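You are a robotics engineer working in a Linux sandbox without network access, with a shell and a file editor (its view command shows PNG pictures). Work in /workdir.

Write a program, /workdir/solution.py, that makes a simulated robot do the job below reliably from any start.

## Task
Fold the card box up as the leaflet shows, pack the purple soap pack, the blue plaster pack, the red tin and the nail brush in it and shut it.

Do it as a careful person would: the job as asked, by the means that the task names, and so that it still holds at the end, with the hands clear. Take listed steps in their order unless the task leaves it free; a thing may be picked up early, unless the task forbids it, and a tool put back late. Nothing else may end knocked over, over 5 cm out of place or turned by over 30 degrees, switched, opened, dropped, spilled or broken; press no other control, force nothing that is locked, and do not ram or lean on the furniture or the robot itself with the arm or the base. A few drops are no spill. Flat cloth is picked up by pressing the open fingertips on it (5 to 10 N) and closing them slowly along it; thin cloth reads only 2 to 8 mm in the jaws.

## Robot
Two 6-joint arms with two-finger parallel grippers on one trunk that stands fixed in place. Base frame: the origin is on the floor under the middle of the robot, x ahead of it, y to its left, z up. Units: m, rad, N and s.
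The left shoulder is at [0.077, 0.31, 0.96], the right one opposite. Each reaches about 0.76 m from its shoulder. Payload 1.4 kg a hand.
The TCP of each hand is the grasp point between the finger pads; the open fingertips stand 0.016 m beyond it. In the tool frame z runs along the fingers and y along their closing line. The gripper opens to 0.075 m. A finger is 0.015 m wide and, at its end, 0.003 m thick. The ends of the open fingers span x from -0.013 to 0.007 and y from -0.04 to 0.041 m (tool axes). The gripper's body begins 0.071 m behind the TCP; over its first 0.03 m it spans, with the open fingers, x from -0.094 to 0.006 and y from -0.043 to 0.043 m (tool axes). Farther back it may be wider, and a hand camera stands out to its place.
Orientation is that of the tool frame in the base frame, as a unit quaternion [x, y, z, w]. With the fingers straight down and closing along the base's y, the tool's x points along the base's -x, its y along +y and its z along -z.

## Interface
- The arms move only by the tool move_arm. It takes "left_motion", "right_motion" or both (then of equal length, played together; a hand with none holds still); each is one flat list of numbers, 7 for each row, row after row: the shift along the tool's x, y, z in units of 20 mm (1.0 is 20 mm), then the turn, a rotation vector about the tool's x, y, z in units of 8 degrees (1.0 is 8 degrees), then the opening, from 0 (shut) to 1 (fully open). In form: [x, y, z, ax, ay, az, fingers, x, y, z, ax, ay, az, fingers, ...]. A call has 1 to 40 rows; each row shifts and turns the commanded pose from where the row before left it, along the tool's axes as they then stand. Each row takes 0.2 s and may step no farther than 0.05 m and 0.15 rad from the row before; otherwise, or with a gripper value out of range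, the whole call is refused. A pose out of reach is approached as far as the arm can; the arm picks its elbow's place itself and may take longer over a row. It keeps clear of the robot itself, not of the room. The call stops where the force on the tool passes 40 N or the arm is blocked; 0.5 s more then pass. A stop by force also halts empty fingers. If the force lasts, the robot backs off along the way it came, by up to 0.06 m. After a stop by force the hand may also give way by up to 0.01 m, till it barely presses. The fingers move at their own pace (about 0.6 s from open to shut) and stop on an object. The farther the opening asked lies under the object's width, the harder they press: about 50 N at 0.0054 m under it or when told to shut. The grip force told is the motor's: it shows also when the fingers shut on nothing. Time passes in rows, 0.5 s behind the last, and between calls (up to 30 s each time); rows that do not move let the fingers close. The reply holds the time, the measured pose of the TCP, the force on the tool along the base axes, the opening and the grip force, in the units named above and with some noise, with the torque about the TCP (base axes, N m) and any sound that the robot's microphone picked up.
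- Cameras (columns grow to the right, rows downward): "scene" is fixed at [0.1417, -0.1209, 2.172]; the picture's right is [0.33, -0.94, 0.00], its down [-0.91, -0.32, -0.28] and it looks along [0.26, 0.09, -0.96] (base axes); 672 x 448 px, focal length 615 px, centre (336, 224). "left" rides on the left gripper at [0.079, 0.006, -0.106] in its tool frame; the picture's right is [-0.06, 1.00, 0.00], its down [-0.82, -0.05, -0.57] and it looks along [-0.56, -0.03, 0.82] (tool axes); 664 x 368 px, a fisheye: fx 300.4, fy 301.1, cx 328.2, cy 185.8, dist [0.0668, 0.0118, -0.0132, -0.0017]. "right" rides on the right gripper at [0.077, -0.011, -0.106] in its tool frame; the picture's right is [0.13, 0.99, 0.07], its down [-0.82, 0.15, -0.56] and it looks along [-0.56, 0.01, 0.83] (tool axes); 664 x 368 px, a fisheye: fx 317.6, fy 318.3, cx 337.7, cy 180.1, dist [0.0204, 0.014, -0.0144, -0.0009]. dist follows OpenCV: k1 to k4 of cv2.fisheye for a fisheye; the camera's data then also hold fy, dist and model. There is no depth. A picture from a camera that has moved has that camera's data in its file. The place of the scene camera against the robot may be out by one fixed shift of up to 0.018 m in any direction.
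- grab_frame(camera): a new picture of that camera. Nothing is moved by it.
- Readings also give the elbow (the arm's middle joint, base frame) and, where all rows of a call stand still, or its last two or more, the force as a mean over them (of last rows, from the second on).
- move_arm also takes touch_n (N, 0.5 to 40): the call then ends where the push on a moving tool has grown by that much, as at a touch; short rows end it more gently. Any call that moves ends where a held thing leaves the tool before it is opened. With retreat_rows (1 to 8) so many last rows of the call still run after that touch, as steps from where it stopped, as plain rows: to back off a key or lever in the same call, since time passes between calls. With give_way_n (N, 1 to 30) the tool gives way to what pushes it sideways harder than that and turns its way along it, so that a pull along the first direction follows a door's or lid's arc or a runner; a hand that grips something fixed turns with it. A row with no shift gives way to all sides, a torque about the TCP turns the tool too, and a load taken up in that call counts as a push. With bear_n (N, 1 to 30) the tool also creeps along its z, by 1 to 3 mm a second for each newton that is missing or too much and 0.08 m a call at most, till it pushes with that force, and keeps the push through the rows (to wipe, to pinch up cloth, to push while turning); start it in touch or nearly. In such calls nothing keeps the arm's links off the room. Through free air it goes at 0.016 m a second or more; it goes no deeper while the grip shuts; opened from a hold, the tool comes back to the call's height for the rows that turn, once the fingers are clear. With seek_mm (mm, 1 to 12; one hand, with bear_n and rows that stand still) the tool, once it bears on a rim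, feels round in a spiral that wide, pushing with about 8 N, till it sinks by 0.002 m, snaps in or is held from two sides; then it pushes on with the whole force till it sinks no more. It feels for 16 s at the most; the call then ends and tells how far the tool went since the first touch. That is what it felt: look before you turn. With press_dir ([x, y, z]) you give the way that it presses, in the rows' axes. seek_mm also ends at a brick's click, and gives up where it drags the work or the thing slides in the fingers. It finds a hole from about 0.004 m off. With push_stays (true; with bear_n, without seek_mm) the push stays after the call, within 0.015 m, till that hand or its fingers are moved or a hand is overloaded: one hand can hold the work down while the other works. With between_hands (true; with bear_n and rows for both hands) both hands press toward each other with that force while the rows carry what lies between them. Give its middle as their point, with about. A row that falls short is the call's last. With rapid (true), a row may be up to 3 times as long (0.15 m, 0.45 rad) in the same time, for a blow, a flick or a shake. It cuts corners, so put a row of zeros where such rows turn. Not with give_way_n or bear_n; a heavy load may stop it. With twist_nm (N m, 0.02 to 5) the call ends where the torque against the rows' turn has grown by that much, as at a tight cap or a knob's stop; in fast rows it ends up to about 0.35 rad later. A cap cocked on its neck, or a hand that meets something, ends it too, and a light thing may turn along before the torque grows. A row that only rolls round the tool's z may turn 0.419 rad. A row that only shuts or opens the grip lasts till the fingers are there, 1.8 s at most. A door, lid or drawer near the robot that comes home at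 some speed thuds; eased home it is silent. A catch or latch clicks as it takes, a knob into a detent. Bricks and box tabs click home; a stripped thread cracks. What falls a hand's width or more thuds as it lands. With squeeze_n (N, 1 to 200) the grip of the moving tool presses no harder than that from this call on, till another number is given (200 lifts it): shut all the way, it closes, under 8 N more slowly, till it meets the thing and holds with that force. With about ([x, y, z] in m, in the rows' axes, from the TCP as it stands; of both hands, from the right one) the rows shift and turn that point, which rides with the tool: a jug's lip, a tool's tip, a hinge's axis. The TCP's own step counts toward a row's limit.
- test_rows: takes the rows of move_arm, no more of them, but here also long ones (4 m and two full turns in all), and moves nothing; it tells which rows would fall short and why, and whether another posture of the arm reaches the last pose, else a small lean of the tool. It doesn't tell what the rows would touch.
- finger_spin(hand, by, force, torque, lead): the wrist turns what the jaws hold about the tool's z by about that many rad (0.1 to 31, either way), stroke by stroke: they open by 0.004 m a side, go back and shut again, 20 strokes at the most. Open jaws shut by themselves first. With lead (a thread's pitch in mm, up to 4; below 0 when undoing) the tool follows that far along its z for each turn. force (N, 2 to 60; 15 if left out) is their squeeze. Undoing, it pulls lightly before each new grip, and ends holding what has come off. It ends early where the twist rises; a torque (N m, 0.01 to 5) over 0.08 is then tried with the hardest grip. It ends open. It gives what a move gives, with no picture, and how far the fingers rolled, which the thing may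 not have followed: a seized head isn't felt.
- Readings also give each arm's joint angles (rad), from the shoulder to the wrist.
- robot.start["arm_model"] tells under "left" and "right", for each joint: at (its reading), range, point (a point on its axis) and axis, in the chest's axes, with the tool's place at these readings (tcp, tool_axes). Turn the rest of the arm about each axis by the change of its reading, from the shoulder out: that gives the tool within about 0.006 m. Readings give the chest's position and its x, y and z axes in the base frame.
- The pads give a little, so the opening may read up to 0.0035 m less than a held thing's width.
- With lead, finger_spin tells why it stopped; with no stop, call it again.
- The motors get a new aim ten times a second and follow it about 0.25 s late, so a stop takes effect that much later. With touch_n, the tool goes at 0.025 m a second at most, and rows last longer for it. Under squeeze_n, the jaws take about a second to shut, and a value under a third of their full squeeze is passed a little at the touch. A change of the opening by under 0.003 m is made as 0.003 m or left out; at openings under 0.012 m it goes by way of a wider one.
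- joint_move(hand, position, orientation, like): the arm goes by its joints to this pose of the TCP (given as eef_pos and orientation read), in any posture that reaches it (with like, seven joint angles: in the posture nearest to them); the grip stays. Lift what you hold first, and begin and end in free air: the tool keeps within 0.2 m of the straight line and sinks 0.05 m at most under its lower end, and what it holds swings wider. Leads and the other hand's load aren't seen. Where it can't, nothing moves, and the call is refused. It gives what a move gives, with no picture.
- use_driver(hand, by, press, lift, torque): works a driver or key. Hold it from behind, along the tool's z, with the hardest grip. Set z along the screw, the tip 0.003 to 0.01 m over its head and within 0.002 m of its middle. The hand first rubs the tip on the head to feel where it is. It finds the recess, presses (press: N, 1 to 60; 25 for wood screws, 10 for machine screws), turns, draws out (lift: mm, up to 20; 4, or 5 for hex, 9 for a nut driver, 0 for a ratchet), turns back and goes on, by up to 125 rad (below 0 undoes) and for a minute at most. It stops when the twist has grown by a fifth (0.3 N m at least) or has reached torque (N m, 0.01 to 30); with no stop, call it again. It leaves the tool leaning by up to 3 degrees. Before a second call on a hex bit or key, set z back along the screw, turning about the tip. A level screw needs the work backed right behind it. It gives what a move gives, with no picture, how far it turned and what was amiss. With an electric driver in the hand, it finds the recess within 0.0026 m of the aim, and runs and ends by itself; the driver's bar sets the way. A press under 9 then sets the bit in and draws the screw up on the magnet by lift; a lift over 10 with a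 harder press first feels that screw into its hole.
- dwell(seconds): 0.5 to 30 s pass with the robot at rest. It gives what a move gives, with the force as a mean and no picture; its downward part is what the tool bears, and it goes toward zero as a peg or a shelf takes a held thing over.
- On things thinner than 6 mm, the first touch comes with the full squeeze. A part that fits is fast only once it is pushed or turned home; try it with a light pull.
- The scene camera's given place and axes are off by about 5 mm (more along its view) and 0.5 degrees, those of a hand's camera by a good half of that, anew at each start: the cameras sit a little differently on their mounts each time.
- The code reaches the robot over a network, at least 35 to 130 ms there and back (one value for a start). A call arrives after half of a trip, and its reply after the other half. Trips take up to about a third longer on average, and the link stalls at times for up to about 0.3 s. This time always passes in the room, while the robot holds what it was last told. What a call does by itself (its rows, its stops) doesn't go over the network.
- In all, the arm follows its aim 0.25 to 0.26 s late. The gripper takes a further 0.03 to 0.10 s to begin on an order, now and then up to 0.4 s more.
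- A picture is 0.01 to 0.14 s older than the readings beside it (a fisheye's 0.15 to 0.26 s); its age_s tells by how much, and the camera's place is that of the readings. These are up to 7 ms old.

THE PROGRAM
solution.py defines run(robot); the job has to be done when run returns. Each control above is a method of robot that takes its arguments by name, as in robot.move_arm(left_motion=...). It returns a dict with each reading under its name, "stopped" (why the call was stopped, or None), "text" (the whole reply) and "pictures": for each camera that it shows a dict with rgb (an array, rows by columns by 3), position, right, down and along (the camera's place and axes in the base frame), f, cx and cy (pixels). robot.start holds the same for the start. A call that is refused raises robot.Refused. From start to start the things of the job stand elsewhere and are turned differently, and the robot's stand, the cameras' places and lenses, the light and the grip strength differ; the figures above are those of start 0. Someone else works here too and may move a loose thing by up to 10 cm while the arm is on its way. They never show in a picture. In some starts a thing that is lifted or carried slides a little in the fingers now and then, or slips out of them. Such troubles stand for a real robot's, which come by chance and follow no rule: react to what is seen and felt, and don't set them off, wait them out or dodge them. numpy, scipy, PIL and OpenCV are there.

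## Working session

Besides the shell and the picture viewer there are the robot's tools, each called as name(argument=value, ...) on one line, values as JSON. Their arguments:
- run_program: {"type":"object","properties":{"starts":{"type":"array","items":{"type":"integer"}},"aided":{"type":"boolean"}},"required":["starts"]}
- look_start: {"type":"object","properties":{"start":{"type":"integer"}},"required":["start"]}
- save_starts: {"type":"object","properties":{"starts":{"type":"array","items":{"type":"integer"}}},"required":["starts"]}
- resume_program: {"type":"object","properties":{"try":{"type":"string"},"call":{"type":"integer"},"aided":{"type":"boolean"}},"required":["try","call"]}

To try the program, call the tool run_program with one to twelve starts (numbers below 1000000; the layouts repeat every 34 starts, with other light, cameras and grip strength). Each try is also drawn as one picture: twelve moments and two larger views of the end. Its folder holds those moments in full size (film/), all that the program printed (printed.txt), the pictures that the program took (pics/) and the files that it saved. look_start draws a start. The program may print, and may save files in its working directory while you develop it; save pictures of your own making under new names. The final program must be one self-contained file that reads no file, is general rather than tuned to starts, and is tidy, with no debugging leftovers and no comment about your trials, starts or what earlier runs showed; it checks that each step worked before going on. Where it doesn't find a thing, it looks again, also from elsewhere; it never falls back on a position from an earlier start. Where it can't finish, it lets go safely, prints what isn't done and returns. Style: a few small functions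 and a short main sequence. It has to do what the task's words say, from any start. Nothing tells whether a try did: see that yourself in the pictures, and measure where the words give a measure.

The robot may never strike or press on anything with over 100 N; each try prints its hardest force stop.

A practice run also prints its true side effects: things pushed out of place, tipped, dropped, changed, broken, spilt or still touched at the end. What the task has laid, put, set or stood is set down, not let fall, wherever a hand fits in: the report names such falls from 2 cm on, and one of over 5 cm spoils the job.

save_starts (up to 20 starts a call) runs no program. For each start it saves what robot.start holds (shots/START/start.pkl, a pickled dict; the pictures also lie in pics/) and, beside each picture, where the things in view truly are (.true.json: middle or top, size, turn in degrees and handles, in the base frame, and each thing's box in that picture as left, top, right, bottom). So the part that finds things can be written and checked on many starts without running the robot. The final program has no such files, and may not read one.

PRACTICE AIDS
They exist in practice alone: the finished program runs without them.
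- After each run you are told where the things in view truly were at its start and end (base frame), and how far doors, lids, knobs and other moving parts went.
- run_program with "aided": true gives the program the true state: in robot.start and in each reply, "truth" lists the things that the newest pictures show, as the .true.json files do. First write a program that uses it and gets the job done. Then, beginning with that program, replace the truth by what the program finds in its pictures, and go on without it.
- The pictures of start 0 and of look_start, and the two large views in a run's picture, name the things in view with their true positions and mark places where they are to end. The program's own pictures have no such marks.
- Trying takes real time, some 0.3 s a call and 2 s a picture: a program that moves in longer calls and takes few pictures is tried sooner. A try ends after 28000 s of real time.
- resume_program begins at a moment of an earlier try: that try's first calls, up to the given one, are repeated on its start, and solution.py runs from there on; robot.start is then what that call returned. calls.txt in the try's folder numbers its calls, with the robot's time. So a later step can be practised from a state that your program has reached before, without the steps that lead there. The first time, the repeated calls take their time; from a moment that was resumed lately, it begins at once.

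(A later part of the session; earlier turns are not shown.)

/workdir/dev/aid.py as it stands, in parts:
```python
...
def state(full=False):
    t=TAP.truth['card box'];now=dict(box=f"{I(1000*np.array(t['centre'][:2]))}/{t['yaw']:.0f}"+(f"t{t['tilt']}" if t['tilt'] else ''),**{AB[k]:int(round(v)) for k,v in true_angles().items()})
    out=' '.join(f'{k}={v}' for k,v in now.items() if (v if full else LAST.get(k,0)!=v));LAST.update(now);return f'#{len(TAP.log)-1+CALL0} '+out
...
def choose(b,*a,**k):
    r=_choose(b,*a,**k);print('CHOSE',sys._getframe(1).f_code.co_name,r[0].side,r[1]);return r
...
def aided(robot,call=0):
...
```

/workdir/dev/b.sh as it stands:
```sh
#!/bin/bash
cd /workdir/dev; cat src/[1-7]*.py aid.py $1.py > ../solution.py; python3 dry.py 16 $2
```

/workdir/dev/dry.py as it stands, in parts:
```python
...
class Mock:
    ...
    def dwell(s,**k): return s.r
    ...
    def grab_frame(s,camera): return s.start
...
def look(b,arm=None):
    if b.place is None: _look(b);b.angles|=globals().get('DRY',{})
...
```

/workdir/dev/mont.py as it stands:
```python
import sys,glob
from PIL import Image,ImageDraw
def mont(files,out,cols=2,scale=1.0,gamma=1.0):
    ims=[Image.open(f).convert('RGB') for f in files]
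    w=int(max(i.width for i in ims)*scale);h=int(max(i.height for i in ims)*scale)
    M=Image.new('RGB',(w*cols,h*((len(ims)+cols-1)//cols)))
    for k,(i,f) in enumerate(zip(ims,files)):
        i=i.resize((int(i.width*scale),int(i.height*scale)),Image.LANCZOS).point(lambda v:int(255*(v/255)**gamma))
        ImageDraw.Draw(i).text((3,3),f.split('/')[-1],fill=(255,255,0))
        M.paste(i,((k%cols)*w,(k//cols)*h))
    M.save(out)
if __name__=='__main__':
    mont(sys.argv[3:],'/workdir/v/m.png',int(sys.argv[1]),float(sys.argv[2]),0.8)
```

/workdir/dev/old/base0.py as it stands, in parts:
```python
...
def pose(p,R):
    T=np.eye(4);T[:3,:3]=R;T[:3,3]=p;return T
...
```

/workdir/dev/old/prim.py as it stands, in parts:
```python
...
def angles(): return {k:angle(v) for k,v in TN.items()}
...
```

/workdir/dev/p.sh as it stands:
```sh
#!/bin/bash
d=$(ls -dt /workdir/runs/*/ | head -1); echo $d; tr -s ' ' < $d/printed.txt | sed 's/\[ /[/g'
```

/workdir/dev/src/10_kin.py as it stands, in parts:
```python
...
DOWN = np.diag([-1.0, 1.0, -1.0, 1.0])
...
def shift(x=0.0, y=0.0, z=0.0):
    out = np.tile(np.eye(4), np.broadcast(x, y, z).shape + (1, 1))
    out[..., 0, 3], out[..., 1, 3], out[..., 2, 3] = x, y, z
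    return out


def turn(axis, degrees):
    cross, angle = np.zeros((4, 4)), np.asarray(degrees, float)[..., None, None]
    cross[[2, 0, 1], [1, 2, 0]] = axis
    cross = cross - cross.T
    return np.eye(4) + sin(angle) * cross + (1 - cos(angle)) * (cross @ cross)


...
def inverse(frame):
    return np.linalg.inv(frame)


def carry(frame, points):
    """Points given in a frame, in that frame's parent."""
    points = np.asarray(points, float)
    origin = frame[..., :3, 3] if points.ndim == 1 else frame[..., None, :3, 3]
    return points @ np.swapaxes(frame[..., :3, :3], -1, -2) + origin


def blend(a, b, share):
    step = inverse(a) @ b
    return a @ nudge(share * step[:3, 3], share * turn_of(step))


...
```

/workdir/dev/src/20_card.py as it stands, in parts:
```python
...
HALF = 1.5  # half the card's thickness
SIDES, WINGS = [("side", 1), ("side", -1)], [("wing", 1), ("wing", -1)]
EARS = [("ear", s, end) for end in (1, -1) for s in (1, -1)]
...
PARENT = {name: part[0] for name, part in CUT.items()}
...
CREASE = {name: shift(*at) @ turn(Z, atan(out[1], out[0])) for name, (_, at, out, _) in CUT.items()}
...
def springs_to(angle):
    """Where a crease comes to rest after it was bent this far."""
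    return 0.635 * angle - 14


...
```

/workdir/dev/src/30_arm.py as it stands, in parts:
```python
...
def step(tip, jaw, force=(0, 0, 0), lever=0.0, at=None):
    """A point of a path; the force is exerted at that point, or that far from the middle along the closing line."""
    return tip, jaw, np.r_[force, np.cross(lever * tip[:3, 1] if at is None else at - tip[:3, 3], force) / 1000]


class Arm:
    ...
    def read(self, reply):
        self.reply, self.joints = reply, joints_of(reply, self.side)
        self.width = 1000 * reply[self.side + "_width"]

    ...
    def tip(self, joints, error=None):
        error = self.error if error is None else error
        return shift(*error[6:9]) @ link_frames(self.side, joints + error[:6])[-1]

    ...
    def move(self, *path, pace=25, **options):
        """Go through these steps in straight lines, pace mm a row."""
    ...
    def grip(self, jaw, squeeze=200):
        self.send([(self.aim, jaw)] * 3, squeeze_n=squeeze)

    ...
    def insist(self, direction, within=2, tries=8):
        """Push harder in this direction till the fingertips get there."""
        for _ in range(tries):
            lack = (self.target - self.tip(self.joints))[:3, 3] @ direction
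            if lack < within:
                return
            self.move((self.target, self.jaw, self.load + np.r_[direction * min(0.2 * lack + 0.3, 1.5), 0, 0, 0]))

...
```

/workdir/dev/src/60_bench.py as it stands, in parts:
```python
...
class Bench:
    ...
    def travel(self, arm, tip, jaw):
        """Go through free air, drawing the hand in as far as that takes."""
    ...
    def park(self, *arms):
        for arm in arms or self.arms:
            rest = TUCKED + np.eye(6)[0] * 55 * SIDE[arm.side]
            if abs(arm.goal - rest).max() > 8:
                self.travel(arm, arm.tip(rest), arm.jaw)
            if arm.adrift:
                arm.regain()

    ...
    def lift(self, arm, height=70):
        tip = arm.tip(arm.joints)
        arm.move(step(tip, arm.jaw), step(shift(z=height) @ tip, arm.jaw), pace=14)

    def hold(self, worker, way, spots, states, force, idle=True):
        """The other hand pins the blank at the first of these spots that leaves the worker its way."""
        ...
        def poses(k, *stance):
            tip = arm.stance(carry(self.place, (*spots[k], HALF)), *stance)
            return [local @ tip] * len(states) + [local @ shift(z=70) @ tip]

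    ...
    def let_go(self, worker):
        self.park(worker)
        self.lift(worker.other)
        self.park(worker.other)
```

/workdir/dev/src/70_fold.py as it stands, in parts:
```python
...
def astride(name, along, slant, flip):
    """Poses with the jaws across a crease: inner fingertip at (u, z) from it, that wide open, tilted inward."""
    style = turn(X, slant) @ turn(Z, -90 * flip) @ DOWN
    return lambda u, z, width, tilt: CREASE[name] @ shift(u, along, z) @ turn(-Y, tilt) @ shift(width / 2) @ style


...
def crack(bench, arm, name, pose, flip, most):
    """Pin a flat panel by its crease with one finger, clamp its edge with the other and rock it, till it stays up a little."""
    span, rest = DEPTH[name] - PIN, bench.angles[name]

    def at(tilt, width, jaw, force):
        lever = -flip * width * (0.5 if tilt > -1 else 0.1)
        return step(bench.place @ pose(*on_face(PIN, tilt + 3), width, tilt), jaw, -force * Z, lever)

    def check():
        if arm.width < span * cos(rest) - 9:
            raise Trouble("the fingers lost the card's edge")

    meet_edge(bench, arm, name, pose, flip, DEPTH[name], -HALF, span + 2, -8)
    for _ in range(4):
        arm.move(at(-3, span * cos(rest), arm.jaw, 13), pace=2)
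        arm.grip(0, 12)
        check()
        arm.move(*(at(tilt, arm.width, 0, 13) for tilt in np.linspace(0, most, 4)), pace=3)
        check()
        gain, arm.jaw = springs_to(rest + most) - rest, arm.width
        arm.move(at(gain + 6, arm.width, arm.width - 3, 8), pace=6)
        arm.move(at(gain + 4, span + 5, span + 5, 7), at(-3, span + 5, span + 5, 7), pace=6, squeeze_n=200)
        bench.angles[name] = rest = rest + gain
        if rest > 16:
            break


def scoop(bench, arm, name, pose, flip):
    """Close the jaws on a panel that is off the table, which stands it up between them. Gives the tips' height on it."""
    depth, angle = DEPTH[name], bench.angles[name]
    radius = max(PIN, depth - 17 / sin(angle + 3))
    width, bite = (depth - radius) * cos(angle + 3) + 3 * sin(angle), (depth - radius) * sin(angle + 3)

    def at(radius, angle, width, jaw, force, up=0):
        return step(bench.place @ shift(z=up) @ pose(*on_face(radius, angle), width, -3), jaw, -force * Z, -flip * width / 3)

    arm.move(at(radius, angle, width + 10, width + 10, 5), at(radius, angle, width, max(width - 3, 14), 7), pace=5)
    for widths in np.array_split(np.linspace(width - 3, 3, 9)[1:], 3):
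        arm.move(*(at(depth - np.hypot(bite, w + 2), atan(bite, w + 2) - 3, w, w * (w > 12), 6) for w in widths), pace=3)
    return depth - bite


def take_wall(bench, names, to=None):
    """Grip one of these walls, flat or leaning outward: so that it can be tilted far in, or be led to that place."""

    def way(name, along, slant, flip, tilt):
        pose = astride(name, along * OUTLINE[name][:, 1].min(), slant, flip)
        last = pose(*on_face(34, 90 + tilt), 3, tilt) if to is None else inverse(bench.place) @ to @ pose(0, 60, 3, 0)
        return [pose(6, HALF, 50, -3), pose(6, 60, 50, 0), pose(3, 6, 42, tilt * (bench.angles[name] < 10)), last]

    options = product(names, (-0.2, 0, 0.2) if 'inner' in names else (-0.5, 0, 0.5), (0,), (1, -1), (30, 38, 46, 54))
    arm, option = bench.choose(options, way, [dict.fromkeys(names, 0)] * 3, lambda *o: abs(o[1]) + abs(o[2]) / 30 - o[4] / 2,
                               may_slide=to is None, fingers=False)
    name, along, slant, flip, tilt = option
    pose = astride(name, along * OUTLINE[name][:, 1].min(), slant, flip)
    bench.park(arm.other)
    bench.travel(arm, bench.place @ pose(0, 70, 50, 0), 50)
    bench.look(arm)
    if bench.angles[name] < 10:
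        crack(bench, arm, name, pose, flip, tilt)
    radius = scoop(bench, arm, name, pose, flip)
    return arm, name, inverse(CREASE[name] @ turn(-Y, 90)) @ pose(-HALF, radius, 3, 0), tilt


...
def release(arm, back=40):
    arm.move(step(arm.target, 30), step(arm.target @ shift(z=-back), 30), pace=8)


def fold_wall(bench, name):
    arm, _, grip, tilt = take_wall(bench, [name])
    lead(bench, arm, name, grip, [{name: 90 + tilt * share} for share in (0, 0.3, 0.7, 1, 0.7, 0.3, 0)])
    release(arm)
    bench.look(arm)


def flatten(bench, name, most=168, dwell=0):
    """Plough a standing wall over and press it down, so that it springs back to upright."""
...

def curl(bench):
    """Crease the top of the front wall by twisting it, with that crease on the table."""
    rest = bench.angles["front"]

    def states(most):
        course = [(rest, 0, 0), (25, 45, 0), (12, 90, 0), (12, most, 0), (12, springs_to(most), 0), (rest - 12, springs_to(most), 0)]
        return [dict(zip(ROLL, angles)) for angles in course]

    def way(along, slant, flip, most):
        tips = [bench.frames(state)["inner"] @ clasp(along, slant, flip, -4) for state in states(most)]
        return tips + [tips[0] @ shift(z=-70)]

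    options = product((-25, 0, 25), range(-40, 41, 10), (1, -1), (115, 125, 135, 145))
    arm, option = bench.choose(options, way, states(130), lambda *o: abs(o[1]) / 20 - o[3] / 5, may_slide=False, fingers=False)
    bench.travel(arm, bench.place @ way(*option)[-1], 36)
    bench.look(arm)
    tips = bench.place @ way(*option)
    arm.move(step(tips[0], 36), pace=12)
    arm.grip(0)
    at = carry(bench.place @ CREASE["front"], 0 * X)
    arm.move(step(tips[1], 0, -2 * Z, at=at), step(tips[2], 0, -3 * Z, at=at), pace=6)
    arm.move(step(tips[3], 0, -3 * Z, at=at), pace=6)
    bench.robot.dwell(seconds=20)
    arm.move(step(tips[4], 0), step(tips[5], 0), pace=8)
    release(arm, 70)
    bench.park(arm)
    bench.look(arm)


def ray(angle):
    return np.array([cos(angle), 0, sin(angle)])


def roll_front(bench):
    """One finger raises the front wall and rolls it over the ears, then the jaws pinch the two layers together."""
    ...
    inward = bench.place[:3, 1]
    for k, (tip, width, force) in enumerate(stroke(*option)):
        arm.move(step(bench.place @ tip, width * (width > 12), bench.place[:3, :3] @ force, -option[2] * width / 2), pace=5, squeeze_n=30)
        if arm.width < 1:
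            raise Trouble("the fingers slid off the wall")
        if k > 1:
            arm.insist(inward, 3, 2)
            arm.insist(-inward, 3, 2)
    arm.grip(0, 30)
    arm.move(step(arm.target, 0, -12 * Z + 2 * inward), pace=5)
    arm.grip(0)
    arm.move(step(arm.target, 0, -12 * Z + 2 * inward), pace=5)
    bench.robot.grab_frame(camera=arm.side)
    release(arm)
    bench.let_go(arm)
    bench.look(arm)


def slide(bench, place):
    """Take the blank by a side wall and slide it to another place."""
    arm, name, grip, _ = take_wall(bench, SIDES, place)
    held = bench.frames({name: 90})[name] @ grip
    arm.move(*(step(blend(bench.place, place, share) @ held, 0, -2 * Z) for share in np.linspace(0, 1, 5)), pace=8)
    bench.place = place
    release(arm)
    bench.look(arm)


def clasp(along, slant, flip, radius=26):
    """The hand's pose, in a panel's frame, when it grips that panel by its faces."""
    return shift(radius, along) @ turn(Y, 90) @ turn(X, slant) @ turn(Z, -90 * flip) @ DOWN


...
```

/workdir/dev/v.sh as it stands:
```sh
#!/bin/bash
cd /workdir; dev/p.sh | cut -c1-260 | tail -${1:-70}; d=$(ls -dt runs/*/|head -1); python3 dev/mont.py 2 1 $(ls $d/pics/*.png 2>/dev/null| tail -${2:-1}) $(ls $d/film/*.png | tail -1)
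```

```bash
cd /workdir; dev/v.sh 50 1
```

```text
/workdir/runs/061_start16/
CHOSE roll_front right (0, 0, -1)
CHOSE hold left (0, 20, 0, 35)
roll_front #257 box=453,-79/-10 fw=50 wt=56 iw=36 rs=87 rbe=78 rfe=85 ls=81 lbe=85 lfe=84 |r -3,-141,42 e-3,-2,-3 F0,1,0 w49.6
roll_front #258 |r 0,-105,42 e0,-2,-3 F0,1,0 w55.5
roll_front #259 fw=63 wt=60 rs=86 rfe=86 |r -2,-82,41 e-2,-2,-2 F0,2,-1 w55.5
roll_front #260 fw=72 wt=61 iw=39 rfe=87 ls=82 lfe=96 |r -2,-69,39 e-2,-1,-1 F0,1,-2 w54.6
roll_front #261 fw=73 iw=40 lfe=97 |r -1,-73,40 e-1,2,4 F0,0,-6 w54.9
 >> stopped in row 5 (right hand): the held thing left the tool; the commanded pose is now the measured one
roll_front #264 fw=70 wt=67 iw=50 rs=90 rfe=88 ls=90 lfe=88 |r -1,-76,36 e-1,-5,4 F0,2,-8 w38.7
insist #265 fw=71 |r -1,-76,36 e-1,-4,4 F0,3,-8 w38.7
insist #266 |r -2,-76,35 e-2,-4,4 F0,4,-8 w38.7
roll_front #267 fw=77 wt=35 iw=90 rfe=91 ls=91 lfe=91 |r -1,-74,35 e-1,-1,8 F0,1,-10 w32.5
roll_front #268 fw=85 wt=42 iw=98 rfe=89 ls=90 lfe=89 |r -1,-73,34 e-1,1,10 F0,1,-4 w23.9
 >> stopped in row 3 (right hand): the held thing left the tool; the commanded pose is now the measured one
roll_front #271 fw=88 wt=71 iw=92 rfe=90 ls=88 lfe=90 |r -1,-75,30 e-1,2,8 F0,1,-2 w15.5
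roll_front #272 fw=90 wt=73 iw=100 |r -1,-75,30 e-1,3,10 F-1,2,-6 w11.5
insist #273 wt=72 |r -1,-76,30 e-1,2,10 F-1,1,-6 w11.2
roll_front #275 |r -1,-76,28 e-1,2,8 F-1,2,-18 w11.2
roll_front #277 wt=69 iw=105 lfe=91 |r -1,-76,28 e-1,2,8 F0,2,-18 w10.2
release #279 fw=66 wt=50 iw=57 rs=87 rfe=87 ls=83 lfe=85 |r -1,-80,59 e-1,-1,-1 F0,0,2 w30.7
== #282 box=453,-79/-10 fw=52 wt=48 iw=57 rs=87 rbe=78 rfe=85 ls=81 lbe=85 lfe=84
END #282 box=453,-79/-10 fw=52 wt=48 iw=57 rs=87 rbe=78 rfe=85 ls=81 lbe=85 lfe=84
 
```

```bash
cd /workdir/dev; python3 - <<'E'
p='src/70_fold.py';s=open(p).read()
a=s.index("    arm.grip(0, 30)\n    arm.move(step(arm.target, 0, -12");b=s.index("    bench.robot.grab_frame(camera=arm.side)\n    release(arm)")
s=s[:a]+'''    deep = bench.place @ astride("front", *option)(-8, 8, 10, -2)
    arm.move(step(arm.tip(arm.joints), 17, 2 * inward))
    arm.move(step(deep, 17, 2 * inward - 5 * Z), pace=5)
    arm.insist(-Z)
    arm.grip(0, 12)
    arm.move(step(arm.tip(arm.joints), 0, -5 * Z))
    bench.lift(arm.other)
    bench.hold(arm, [inverse(bench.place) @ deep], [(x, -77, 55) for x in (-50, 50, -65, 65, -80, 80)], [dict.fromkeys(PARENT, 0)], -5 * Z, False)
    for force in (8, 11, 14, 17, 20):
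        arm.other.move(step(arm.other.target, 2, -force * Z))
    arm.grip(0, 30)
    arm.move(step(arm.target, 0, -5 * Z))
'''+s[b:]
open(p,'w').write(s)
p='src/60_bench.py';s=open(p).read()
s=s.replace("(*spots[k], HALF))","(*spots[k], HALF)[:3])")
open(p,'w').write(s)
E
cat > e1.py <<'E'
TRY=('061',282)
DRY={SIDES[0]:87,SIDES[1]:81,'front':52,'rim':48,'inner':57}|dict(zip(EARS,(78,85,85,84)))
def main(robot):
    b=aided(robot,TRY[1])
    roll_front(b);print('==',state(True))
E
./b.sh e1 v | tail
```

```text
CHOSE roll_front right (0, 0, -1)
CHOSE hold left (0, 20, 0, 35)
CHOSE hold left (4, 35, -25, 70)
dry ok 0
```

resume_program(try="061_start16", call=282, aided=true)

```text
start 16: the program ran to its end; ended at 1061 s after 41 calls; force stops 0; side effects: none; picture: runs/062_start16/film.png
truly, at the start (base frame, m): card box middle [0.412, -0.129, 0.742], turned 1.0 degrees; purple soap pack middle [0.484, 0.269, 0.752], turned 66.0 degrees; card box inside top [0.412, -0.127, 0.744], turned 1.0 degrees; blue plaster pack middle [0.373, -0.433, 0.75], turned -16.0 degrees; red tin middle [0.596, 0.329, 0.75], turned -70.0 degrees; nail brush middle [0.553, -0.408, 0.752], turned 9.0 degrees; card box lid flap middle [0.408, 0.178, 0.742], turned to 0.0 degrees (shut 90.0, open 0.0); card box inner wall middle [0.414, -0.294, 0.742], turned to -0.0 degrees (shut 90.0, open 0.0); card box left front ear middle [0.291, -0.238, 0.742], turned to -0.0 degrees (shut 90.0, open 0.0); card box wall top middle [0.414, -0.265, 0.742], turned to -0.0 degrees (shut 90.0, open 0.0); card box left lid wing middle [0.297, 0.082, 0.742], turned to 0.0 degrees (shut 90.0, open 0.0); card box front wall middle [0.413, -0.236, 0.742], turned to -0.0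 degrees (shut 90.0, open 0.0); card box lid middle [0.409, 0.08, 0.742], turned to 0.0 degrees (shut 90.0, open 0.0)
truly, at the end (base frame, m): card box middle [0.431, -0.09, 0.742], turned -21.0 degrees; purple soap pack middle [0.49, 0.291, 0.752], turned 81.0 degrees; card box inside top [0.432, -0.089, 0.744], turned -21.0 degrees; blue plaster pack middle [0.373, -0.433, 0.75], turned -16.0 degrees; red tin middle [0.596, 0.329, 0.75], turned -70.0 degrees; nail brush middle [0.553, -0.408, 0.752], turned 9.0 degrees
truly, parts that move: card box lid flap turns from 90 (shut) to 0 (open) degrees: 0 at the start, 0 to 0 on the way, 0 at the end; card box inner wall turns from 90 (shut) to 0 (open) degrees: -0 at the start, -0 to 120.6 on the way, 95.4 at the end; card box left front ear turns from 90 (shut) to 0 (open) degrees: -0 at the start, -0 to 103.1 on the way, 89.9 at the end; card box wall top turns from 90 (shut) to 0 (open) degrees: -0 at the start, -0 to 83.7 on the way, 83.7 at the end; card box left lid wing turns from 90 (shut) to 0 (open) degrees: 0 at the start, 0 to 0 on the way, 0 at the end; card box front wall turns from 90 (shut) to 0 (open) degrees: -0 at the start, -0 to 90.5 on the way, 89.5 at the end; card box lid turns from 90 (shut) to 0 (open) degrees: 0 at the start, 0 to 0 on the way, 0 at the end; card box left back ear turns from 90 (shut) to 0 (open) degrees: 84.9 at the start, 84.7 to 84.9 on the way, 84.7 at the end
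```

```bash
cd /workdir; dev/v.sh 50 1
```

```text
/workdir/runs/062_start16/
CHOSE roll_front right (0, 0, -1)
CHOSE hold left (0, 20, 0, 35)
roll_front #289 box=453,-79/-10 fw=52 wt=48 iw=57 rs=87 rbe=78 rfe=85 ls=81 lbe=85 lfe=84 |r -2,-135,37 e-2,-2,-2 F0,1,0 w49.6
roll_front #290 |r 0,-100,37 e0,-2,-2 F0,1,0 w55.5
roll_front #291 fw=62 wt=49 rs=86 rfe=86 lfe=89 |r -2,-80,36 e-2,-1,0 F0,1,-1 w55.5
roll_front #292 fw=73 rfe=87 ls=83 lfe=103 |r 0,-69,35 e0,1,2 F0,2,-3 w55.8
roll_front #293 fw=68 wt=50 iw=62 ls=86 lfe=98 |r -1,-76,36 e-1,-2,0 F0,0,-4 w55.8
roll_front #294 fw=71 wt=46 iw=72 rs=89 rfe=88 ls=90 lfe=97 |r 0,-76,36 e0,-4,4 F0,2,-8 w39.7
insist #295 iw=73 |r 0,-75,36 e0,-4,4 F0,2,-7 w39.4
 >> stopped in row 2 (right hand): the held thing left the tool; the commanded pose is now the measured one
insist #298 fw=72 wt=44 iw=77 rs=90 ls=91 lfe=93 |r -1,-75,35 e-1,-4,3 F0,3,-7 w36.9
roll_front #299 fw=76 wt=24 iw=100 rfe=90 ls=92 lfe=94 |r 0,-75,36 e0,-2,9 F-1,2,-12 w32.9
roll_front #300 fw=80 wt=11 iw=115 rfe=91 |r 0,-74,37 e0,1,13 F-1,2,-11 w30.1
roll_front #301 fw=85 wt=9 iw=121 rs=89 rfe=89 |r -1,-71,36 e-1,5,14 F0,1,-7 w27.9
insist #302 fw=88 wt=35 iw=113 ls=89 lfe=89 |r -1,-74,34 e-1,2,12 F0,0,-4 w20.1
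roll_front #303 box=453,-80/-10 fw=90 wt=60 iw=119 rfe=90 lfe=90 |r 0,-76,31 e0,2,11 F0,2,-3 w8.4
roll_front #304 fw=89 wt=58 iw=104 ls=87 |r 0,-73,31 e1,3,0 F0,2,0 w16.4
roll_front #305 wt=66 iw=106 ls=88 |r -1,-75,5 e-1,4,-3 F0,1,-3 w16.1
roll_front #307 fw=90 wt=70 iw=110 |r -1,-78,2 e0,-1,0 F0,0,-5 w9.3
CHOSE hold left (4, 35, -25, 70)
roll_front #312 box=453,-80/-10t1 wt=72 iw=108 bw=-1 |l -85,-77,52 e-5,0,-3 F0,0,-8 w2.5
roll_front #313 box=453,-80/-10t2 |l -86,-77,51 e-6,0,-4 F0,0,-12 w2.8
roll_front #314 wt=73 |l -87,-77,50 e-7,0,-5 F0,0,-15 w2.8
roll_front #315 wt=74 iw=107 |l -89,-76,48 e-9,1,-7 F0,0,-17 w3.1
roll_front #316 wt=77 iw=104 ls=89 |l -90,-76,47 e-10,1,-8 F0,1,-20 w3.4
roll_front #318 box=452,-80/-10t2 wt=78 iw=103 |r -1,-79,1 e1,-2,-1 F0,0,-4 w8.7
 >> heard: click, click
release #320 box=452,-80/-10 wt=84 iw=95 bw=0 |r -2,-85,38 e-1,-7,-4 F0,1,3 w29.8
== #323 box=431,-90/-21 fw=90 wt=84 iw=95 rs=89 rbe=78 rfe=90 ls=89 lbe=85 lfe=90
END #323 box=431,-90/-21 fw=90 wt=84 iw=95 rs=89 rbe=78 rfe=90 ls=89 lbe=85 lfe=90
 
```

```bash
cd /workdir/dev
cp src/70_fold.py old/70_fold_ctx4.py
python3 - <<'E'
p='src/70_fold.py';s=open(p).read()
a=s.index("def curl(");b=s.index("def ray(");s=s[:a]+s[b:]
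a=s.index("def slide(");s=s[:a]+'''def clasp(radius, along, slant, flip):
    """The hand's pose, in a panel's frame, when it grips that panel by its faces."""
    return shift(radius, along) @ turn(Y, 90) @ turn(X, slant) @ turn(Z, -90 * flip) @ DOWN


def tipped(name, angle):
    """The blank rolled up about this crease, with the crease's panel flat on the table."""
    return {name: angle, "tipped": CREASE[name] @ turn(Y, angle) @ inverse(CREASE[name])}


def take(bench, names, radius, alongs, course, mosts, may_slide=True):
    """Grip one of these panels so that it can be led through the states course(most), for as high a most as can be."""

    def way(name, along, slant, flip, most):
        tips = frames[name, most] @ clasp(radius, along, slant, flip)
        return [*tips, *(tips[[0, -1]] @ shift(z=radius - 75))]

    frames = {(name, most): np.array([bench.frames(state)[name] for state in course(most)]) for name, most in product(names, mosts)}
    options = product(names, alongs, range(-50, 51, 10), (1, -1), mosts)
    arm, option = bench.choose(options, way, course(mosts[len(mosts) // 2]), lambda *o: abs(o[2]) / 15 - o[4] / 5, may_slide=may_slide, fingers=False)
    name, grip = option[0], clasp(radius, *option[1:4])
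    bench.park(arm.other)
    bench.travel(arm, bench.frames(place=bench.place)[name] @ grip @ shift(z=radius - 75), 36)
    bench.look(arm)
    arm.move(step(bench.frames(place=bench.place)[name] @ grip, 36), pace=12)
    arm.grip(0)

    def lead(*points):
        """Each point is a state, with a force to press on the table with and the place for that."""
        arm.move(*(step(bench.frames(state, bench.place)[name] @ grip, 0, -force * Z, at=carry(bench.place, at))
                   for state, force, at in points), pace=7)

    def drop():
        release(arm, 75 - radius)
        bench.park(arm)
        bench.look(arm)

    return arm, option[4], lead, drop


def tip_over(bench, name, mosts, at):
    """Take the blank by a side and roll it onto a flat panel, which creases that."""

    def course(most):
        return [tipped(name, angle) for angle in np.linspace(0, most, 6)]

    _, most, lead, drop = take(bench, SIDES, 15, (-30, 0, 30), course, mosts)
    lead(*((state, 3, at) for state in course(most)[1:]))
    bench.robot.dwell(seconds=10)
    lead(*((state, 1, 0 * X) for state in course(most)[::-1]))
    bench.angles[name] = springs_to(most)
    drop()


def slide(bench, place):
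    """Take the blank by a side wall and slide it to another place."""
    states = [{"tipped": blend(np.eye(4), inverse(bench.place) @ place, share)} for share in np.linspace(0, 1, 4)]
    _, _, lead, drop = take(bench, SIDES, 20, (-30, 0, 30), lambda _: states, [0], False)
    lead(*((state, 1, state["tipped"][:3, 3]) for state in states))
    bench.place = place
    drop()


def curl(bench, name, held, radius, under, mosts):
    """Twist a panel that stands out into the air, with the one under it nearly on the table."""
    rest = bench.angles[under]

    def course(most):
        return [{under: low, name: angle} for low, angle in ((rest, 0), (25, 45), (15, 90), (15, most), (20, springs_to(most)), (rest - 12, springs_to(most)))]

    arm, most, lead, drop = take(bench, [held], radius, (-25, 0, 25), course, mosts)
    if name == "flap":
        bench.hold(arm, [inverse(bench.place) @ arm.target], [(0, -20), (0, 0)], [{}], -12 * Z, False)
    lead(*((state, 1, CREASE[under][:3, 3]) for state in course(most)[1:4]))
    bench.robot.dwell(seconds=5)
    lead(*((state, 0, 0 * X) for state in course(most)[4:]))
    bench.angles |= course(most)[-1]
    drop()
    if name == "flap":
        bench.let_go(arm)
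'''
s=s.replace("    release(arm)\n    bench.let_go(arm)","    release(arm, 75)\n    bench.let_go(arm)")
open(p,'w').write(s)
E
cat > e1.py <<'E'
TRY=('062',323)
DRY=dict.fromkeys(SIDES+EARS+['front','rim','inner'],89)
def main(robot):
    b=aided(robot,TRY[1])
    tip_over(b,WINGS[1],(60,75,90),(-125,215,0));print('==',state(True))
    fold_wall(b,WINGS[0]);print('==',state(True))
    flatten(b,WINGS[0],160,20);print('==',state(True))
E
./b.sh e1 v | tail
```

```text
  File "<string>", line 893, in main
  File "<string>", line 592, in fold_wall
  File "<string>", line 572, in take_wall
  File "<string>", line 525, in crack
  File "<string>", line 504, in meet_edge
  File "<string>", line 853, in move
  File "<string>", line 317, in move
  File "<string>", line 264, in aim_for
Trouble: out of the left hand's reach
END #344 box=431,-90/-21 fw=90 wt=84 iw=95 rs=89 rbe=78 rfe=90 ls=89 lbe=85 lfe=90
```

```bash
cd /workdir/dev; python3 - <<'E'
p='src/70_fold.py';s=open(p).read()
s=s.replace("tilt * (bench.angles[name] < 10)), last]","tilt * (bench.angles[name] < 10)), last, pose(22, 14, 46, -9)]")
s=s.replace("(-0.2, 0, 0.2) if 'inner' in names else (-0.5, 0, 0.5)","(-0.2, 0, 0.2) if names[0] in WINGS else (-0.5, 0, 0.5)")
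a=s.index("    for _ in range(4):\n        arm.move(at(-3, span * cos");b=s.index("def scoop(")
s=s[:a]+'''    arm.move(at(-3, span, span + 2, 13), pace=2)
    arm.grip(0, 12)
    check()
    arm.move(*(at(tilt, arm.width, 0, 13) for tilt in np.linspace(0, most, 4)), pace=3)
    check()
    rest, arm.jaw = springs_to(most + 3) + 2, arm.width
    arm.move(at(rest + 2, arm.width, arm.width - 3, 8), pace=6)
    arm.move(at(rest, span + 5, span + 5, 7), at(-3, span + 5, span + 5, 7), pace=6, squeeze_n=200)
    bench.angles[name] = rest


'''+s[b:]
open(p,'w').write(s)
E
./b.sh e1 v | tail
```

```text
CHOSE take right (('side', 1), -30, 10, -1, 75)
CHOSE take left (('side', -1), -30, 0, -1, 0)
SLID 371,-90,742 -5
CHOSE take_wall left (('wing', 1), 0, 0, -1, 54)
CHOSE flatten left (-25, 60, 40, 0)
CHOSE hold right (1, 20, -25, 35)
dry ok 1
```

resume_program(try="062_start16", call=323, aided=true)

```text
start 16: the program ran to its end; ended at 1171 s after 30 calls; force stops 0; side effects: cw kit lid is still touched; cw kit right dust is still touched; picture: runs/063_start16/film.png
truly, at the start (base frame, m): card box middle [0.412, -0.129, 0.742], turned 1.0 degrees; purple soap pack middle [0.484, 0.269, 0.752], turned 66.0 degrees; card box inside top [0.412, -0.127, 0.744], turned 1.0 degrees; blue plaster pack middle [0.373, -0.433, 0.75], turned -16.0 degrees; red tin middle [0.596, 0.329, 0.75], turned -70.0 degrees; nail brush middle [0.553, -0.408, 0.752], turned 9.0 degrees; card box lid flap middle [0.408, 0.178, 0.742], turned to 0.0 degrees (shut 90.0, open 0.0); card box inner wall middle [0.414, -0.294, 0.742], turned to -0.0 degrees (shut 90.0, open 0.0); card box left front ear middle [0.291, -0.238, 0.742], turned to -0.0 degrees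 (shut 90.0, open 0.0); card box wall top middle [0.414, -0.265, 0.742], turned to -0.0 degrees (shut 90.0, open 0.0); card box left lid wing middle [0.297, 0.082, 0.742], turned to 0.0 degrees (shut 90.0, open 0.0); card box front wall middle [0.413, -0.236, 0.742], turned to -0.0 degrees (shut 90.0, open 0.0); card box lid middle [0.409, 0.08, 0.742], turned to 0.0 degrees (shut 90.0, open 0.0)
truly, at the end (base frame, m): card box middle [0.372, -0.082, 0.743], turned -3.0 degrees; purple soap pack middle [0.49, 0.291, 0.752], turned 81.0 degrees; card box inside top [0.372, -0.081, 0.744], turned -3.0 degrees; blue plaster pack middle [0.373, -0.433, 0.75], turned -16.0 degrees; red tin middle [0.596, 0.329, 0.75], turned -70.0 degrees; nail brush middle [0.553, -0.408, 0.752], turned 9.0 degrees; card box right lid wing middle [0.494, 0.124, 0.744], turned to 5.5 degrees (shut 90.0, open 0.0); card box lid middle [0.383, 0.127, 0.742], turned to 0.0 degrees (shut 90.0, open 0.0); card box lid flap middle [0.388, 0.224, 0.743], turned to 0.1 degrees (shut 90.0, open 0.0); card box back wall middle [0.377, 0.025, 0.743], turned to -0.0 degrees (shut 90.0, open 0.0); card box right back ear middle [0.444, -0.002, 0.767], turned to 78.5 degrees (shut 90.0, open 0.0); card box left lid wing middle [0.273, 0.136, 0.75], turned to 23.0 degrees (shut 90.0, open 0.0); card box left back ear middle [0.307, 0.002, 0.768], turned to 84.7 degrees (shut 90.0, open 0.0); card box right side middle [0.467, -0.087, 0.768], turned to 91.5 degrees (shut 90.0, open 0.0); card box left side middle [0.275, -0.077, 0.768], turned to 89.0 degrees (shut 90.0, open 0.0); leaflet middle [0.745, 0.019, 0.874], turned -95.0 degrees
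truly, parts that move: card box lid flap turns from 90 (shut) to 0 (open) degrees: 0 at the start, 0 to 0.1 on the way, 0.1 at the end; card box inner wall turns from 90 (shut) to 0 (open) degrees: -0 at the start, -0 to 120.6 on the way, 95.4 at the end; card box left front ear turns from 90 (shut) to 0 (open) degrees: -0 at the start, -0 to 103.1 on the way, 89.6 at the end; card box wall top turns from 90 (shut) to 0 (open) degrees: -0 at the start, -0 to 83.7 on the way, 83.7 at the end; card box left lid wing turns from 90 (shut) to 0 (open) degrees: 0 at the start, 0 to 23 on the way, 23 at the end; card box front wall turns from 90 (shut) to 0 (open) degrees: -0 at the start, -0 to 90.5 on the way, 89.5 at the end; card box lid turns from 90 (shut) to 0 (open) degrees: 0 at the start, 0 to 0 on the way, 0 at the end; card box left back ear turns from 90 (shut) to 0 (open) degrees: 84.9 at the start, 84.7 to 84.9 on the way, 84.7 at the end
```

```bash
cd /workdir; dev/v.sh 60 0
```

```text
/workdir/runs/063_start16/
CHOSE take right (('side', 1), -30, 0, -1, 75)
take #327 box=431,-90/-21 fw=90 wt=84 iw=95 rs=89 rbe=78 rfe=90 ls=89 lbe=85 lfe=90 |r 95,-30,14 e-2,0,-1 F0,0,0 w35.7
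lead #330 box=372,-60/-32t74 bw=10 rs=91 rbe=80 |r -55,-30,194 e3,0,7 F-5,-5,-2 w2.5
lead #333 box=435,-88/-21t1 bw=0 rs=92 rbe=79 |r 99,-28,13 e3,2,-2 F0,-1,-2 w2.2
release #334 box=434,-88/-21 |r 99,-26,81 e1,4,6 F0,-1,-4 w29.5
== #335 box=434,-88/-21 fw=90 wt=84 iw=95 rs=92 rbe=79 rfe=90 ls=89 lbe=85 lfe=90
CHOSE take left (('side', -1), -30, 0, -1, 0)
take #338 llw=23 |l -99,31,19 e-2,1,-1 F0,0,0 w36.0
lead #340 box=376,-83/-5 |l -157,-16,19 e1,3,-1 F-1,0,2 w2.2
release #341 |l -98,31,73 e0,2,-2 F0,0,1 w30.1
CHOSE take_wall left (('wing', 1), -0.2, 0, -1, 54)
meet_edge #345 |l 128,240,12 e-1,-2,-3 F0,1,3 w40.0
meet_edge #346 |l 125,240,-1 e-4,-2,-2 F0,0,-2 w40.0
meet_edge #347 |l 113,239,3 e3,-3,2 F-1,1,-1 w40.3
insist #348 |l 112,239,3 e3,-3,1 F-2,1,0 w40.3
insist #349 |l 112,239,3 e2,-3,1 F-3,1,0 w40.3
insist #350 box=373,-84/-3 |l 101,240,3 e-8,-2,2 F-3,0,0 w40.3
crack #351 |l 116,241,-1 e0,-1,-1 F0,0,-12 w40.0
crack #353 box=372,-82/-3 rlw=6 rbe=78 |l 87,244,1 e-18,2,-20 F3,0,-13 w0.0
 File "solution.py", line 879, in run
 File "solution.py", line 890, in main
 File "solution.py", line 589, in fold_wall
 File "solution.py", line 569, in take_wall
 File "solution.py", line 530, in crack
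 File "solution.py", line 523, in check
<run_path>.Trouble: the fingers lost the card's edge
END #353 box=372,-82/-3 fw=90 wt=84 iw=95 rs=92 rlw=6 rbe=78 rfe=90 ls=89 llw=23 lbe=85 lfe=90
 
```

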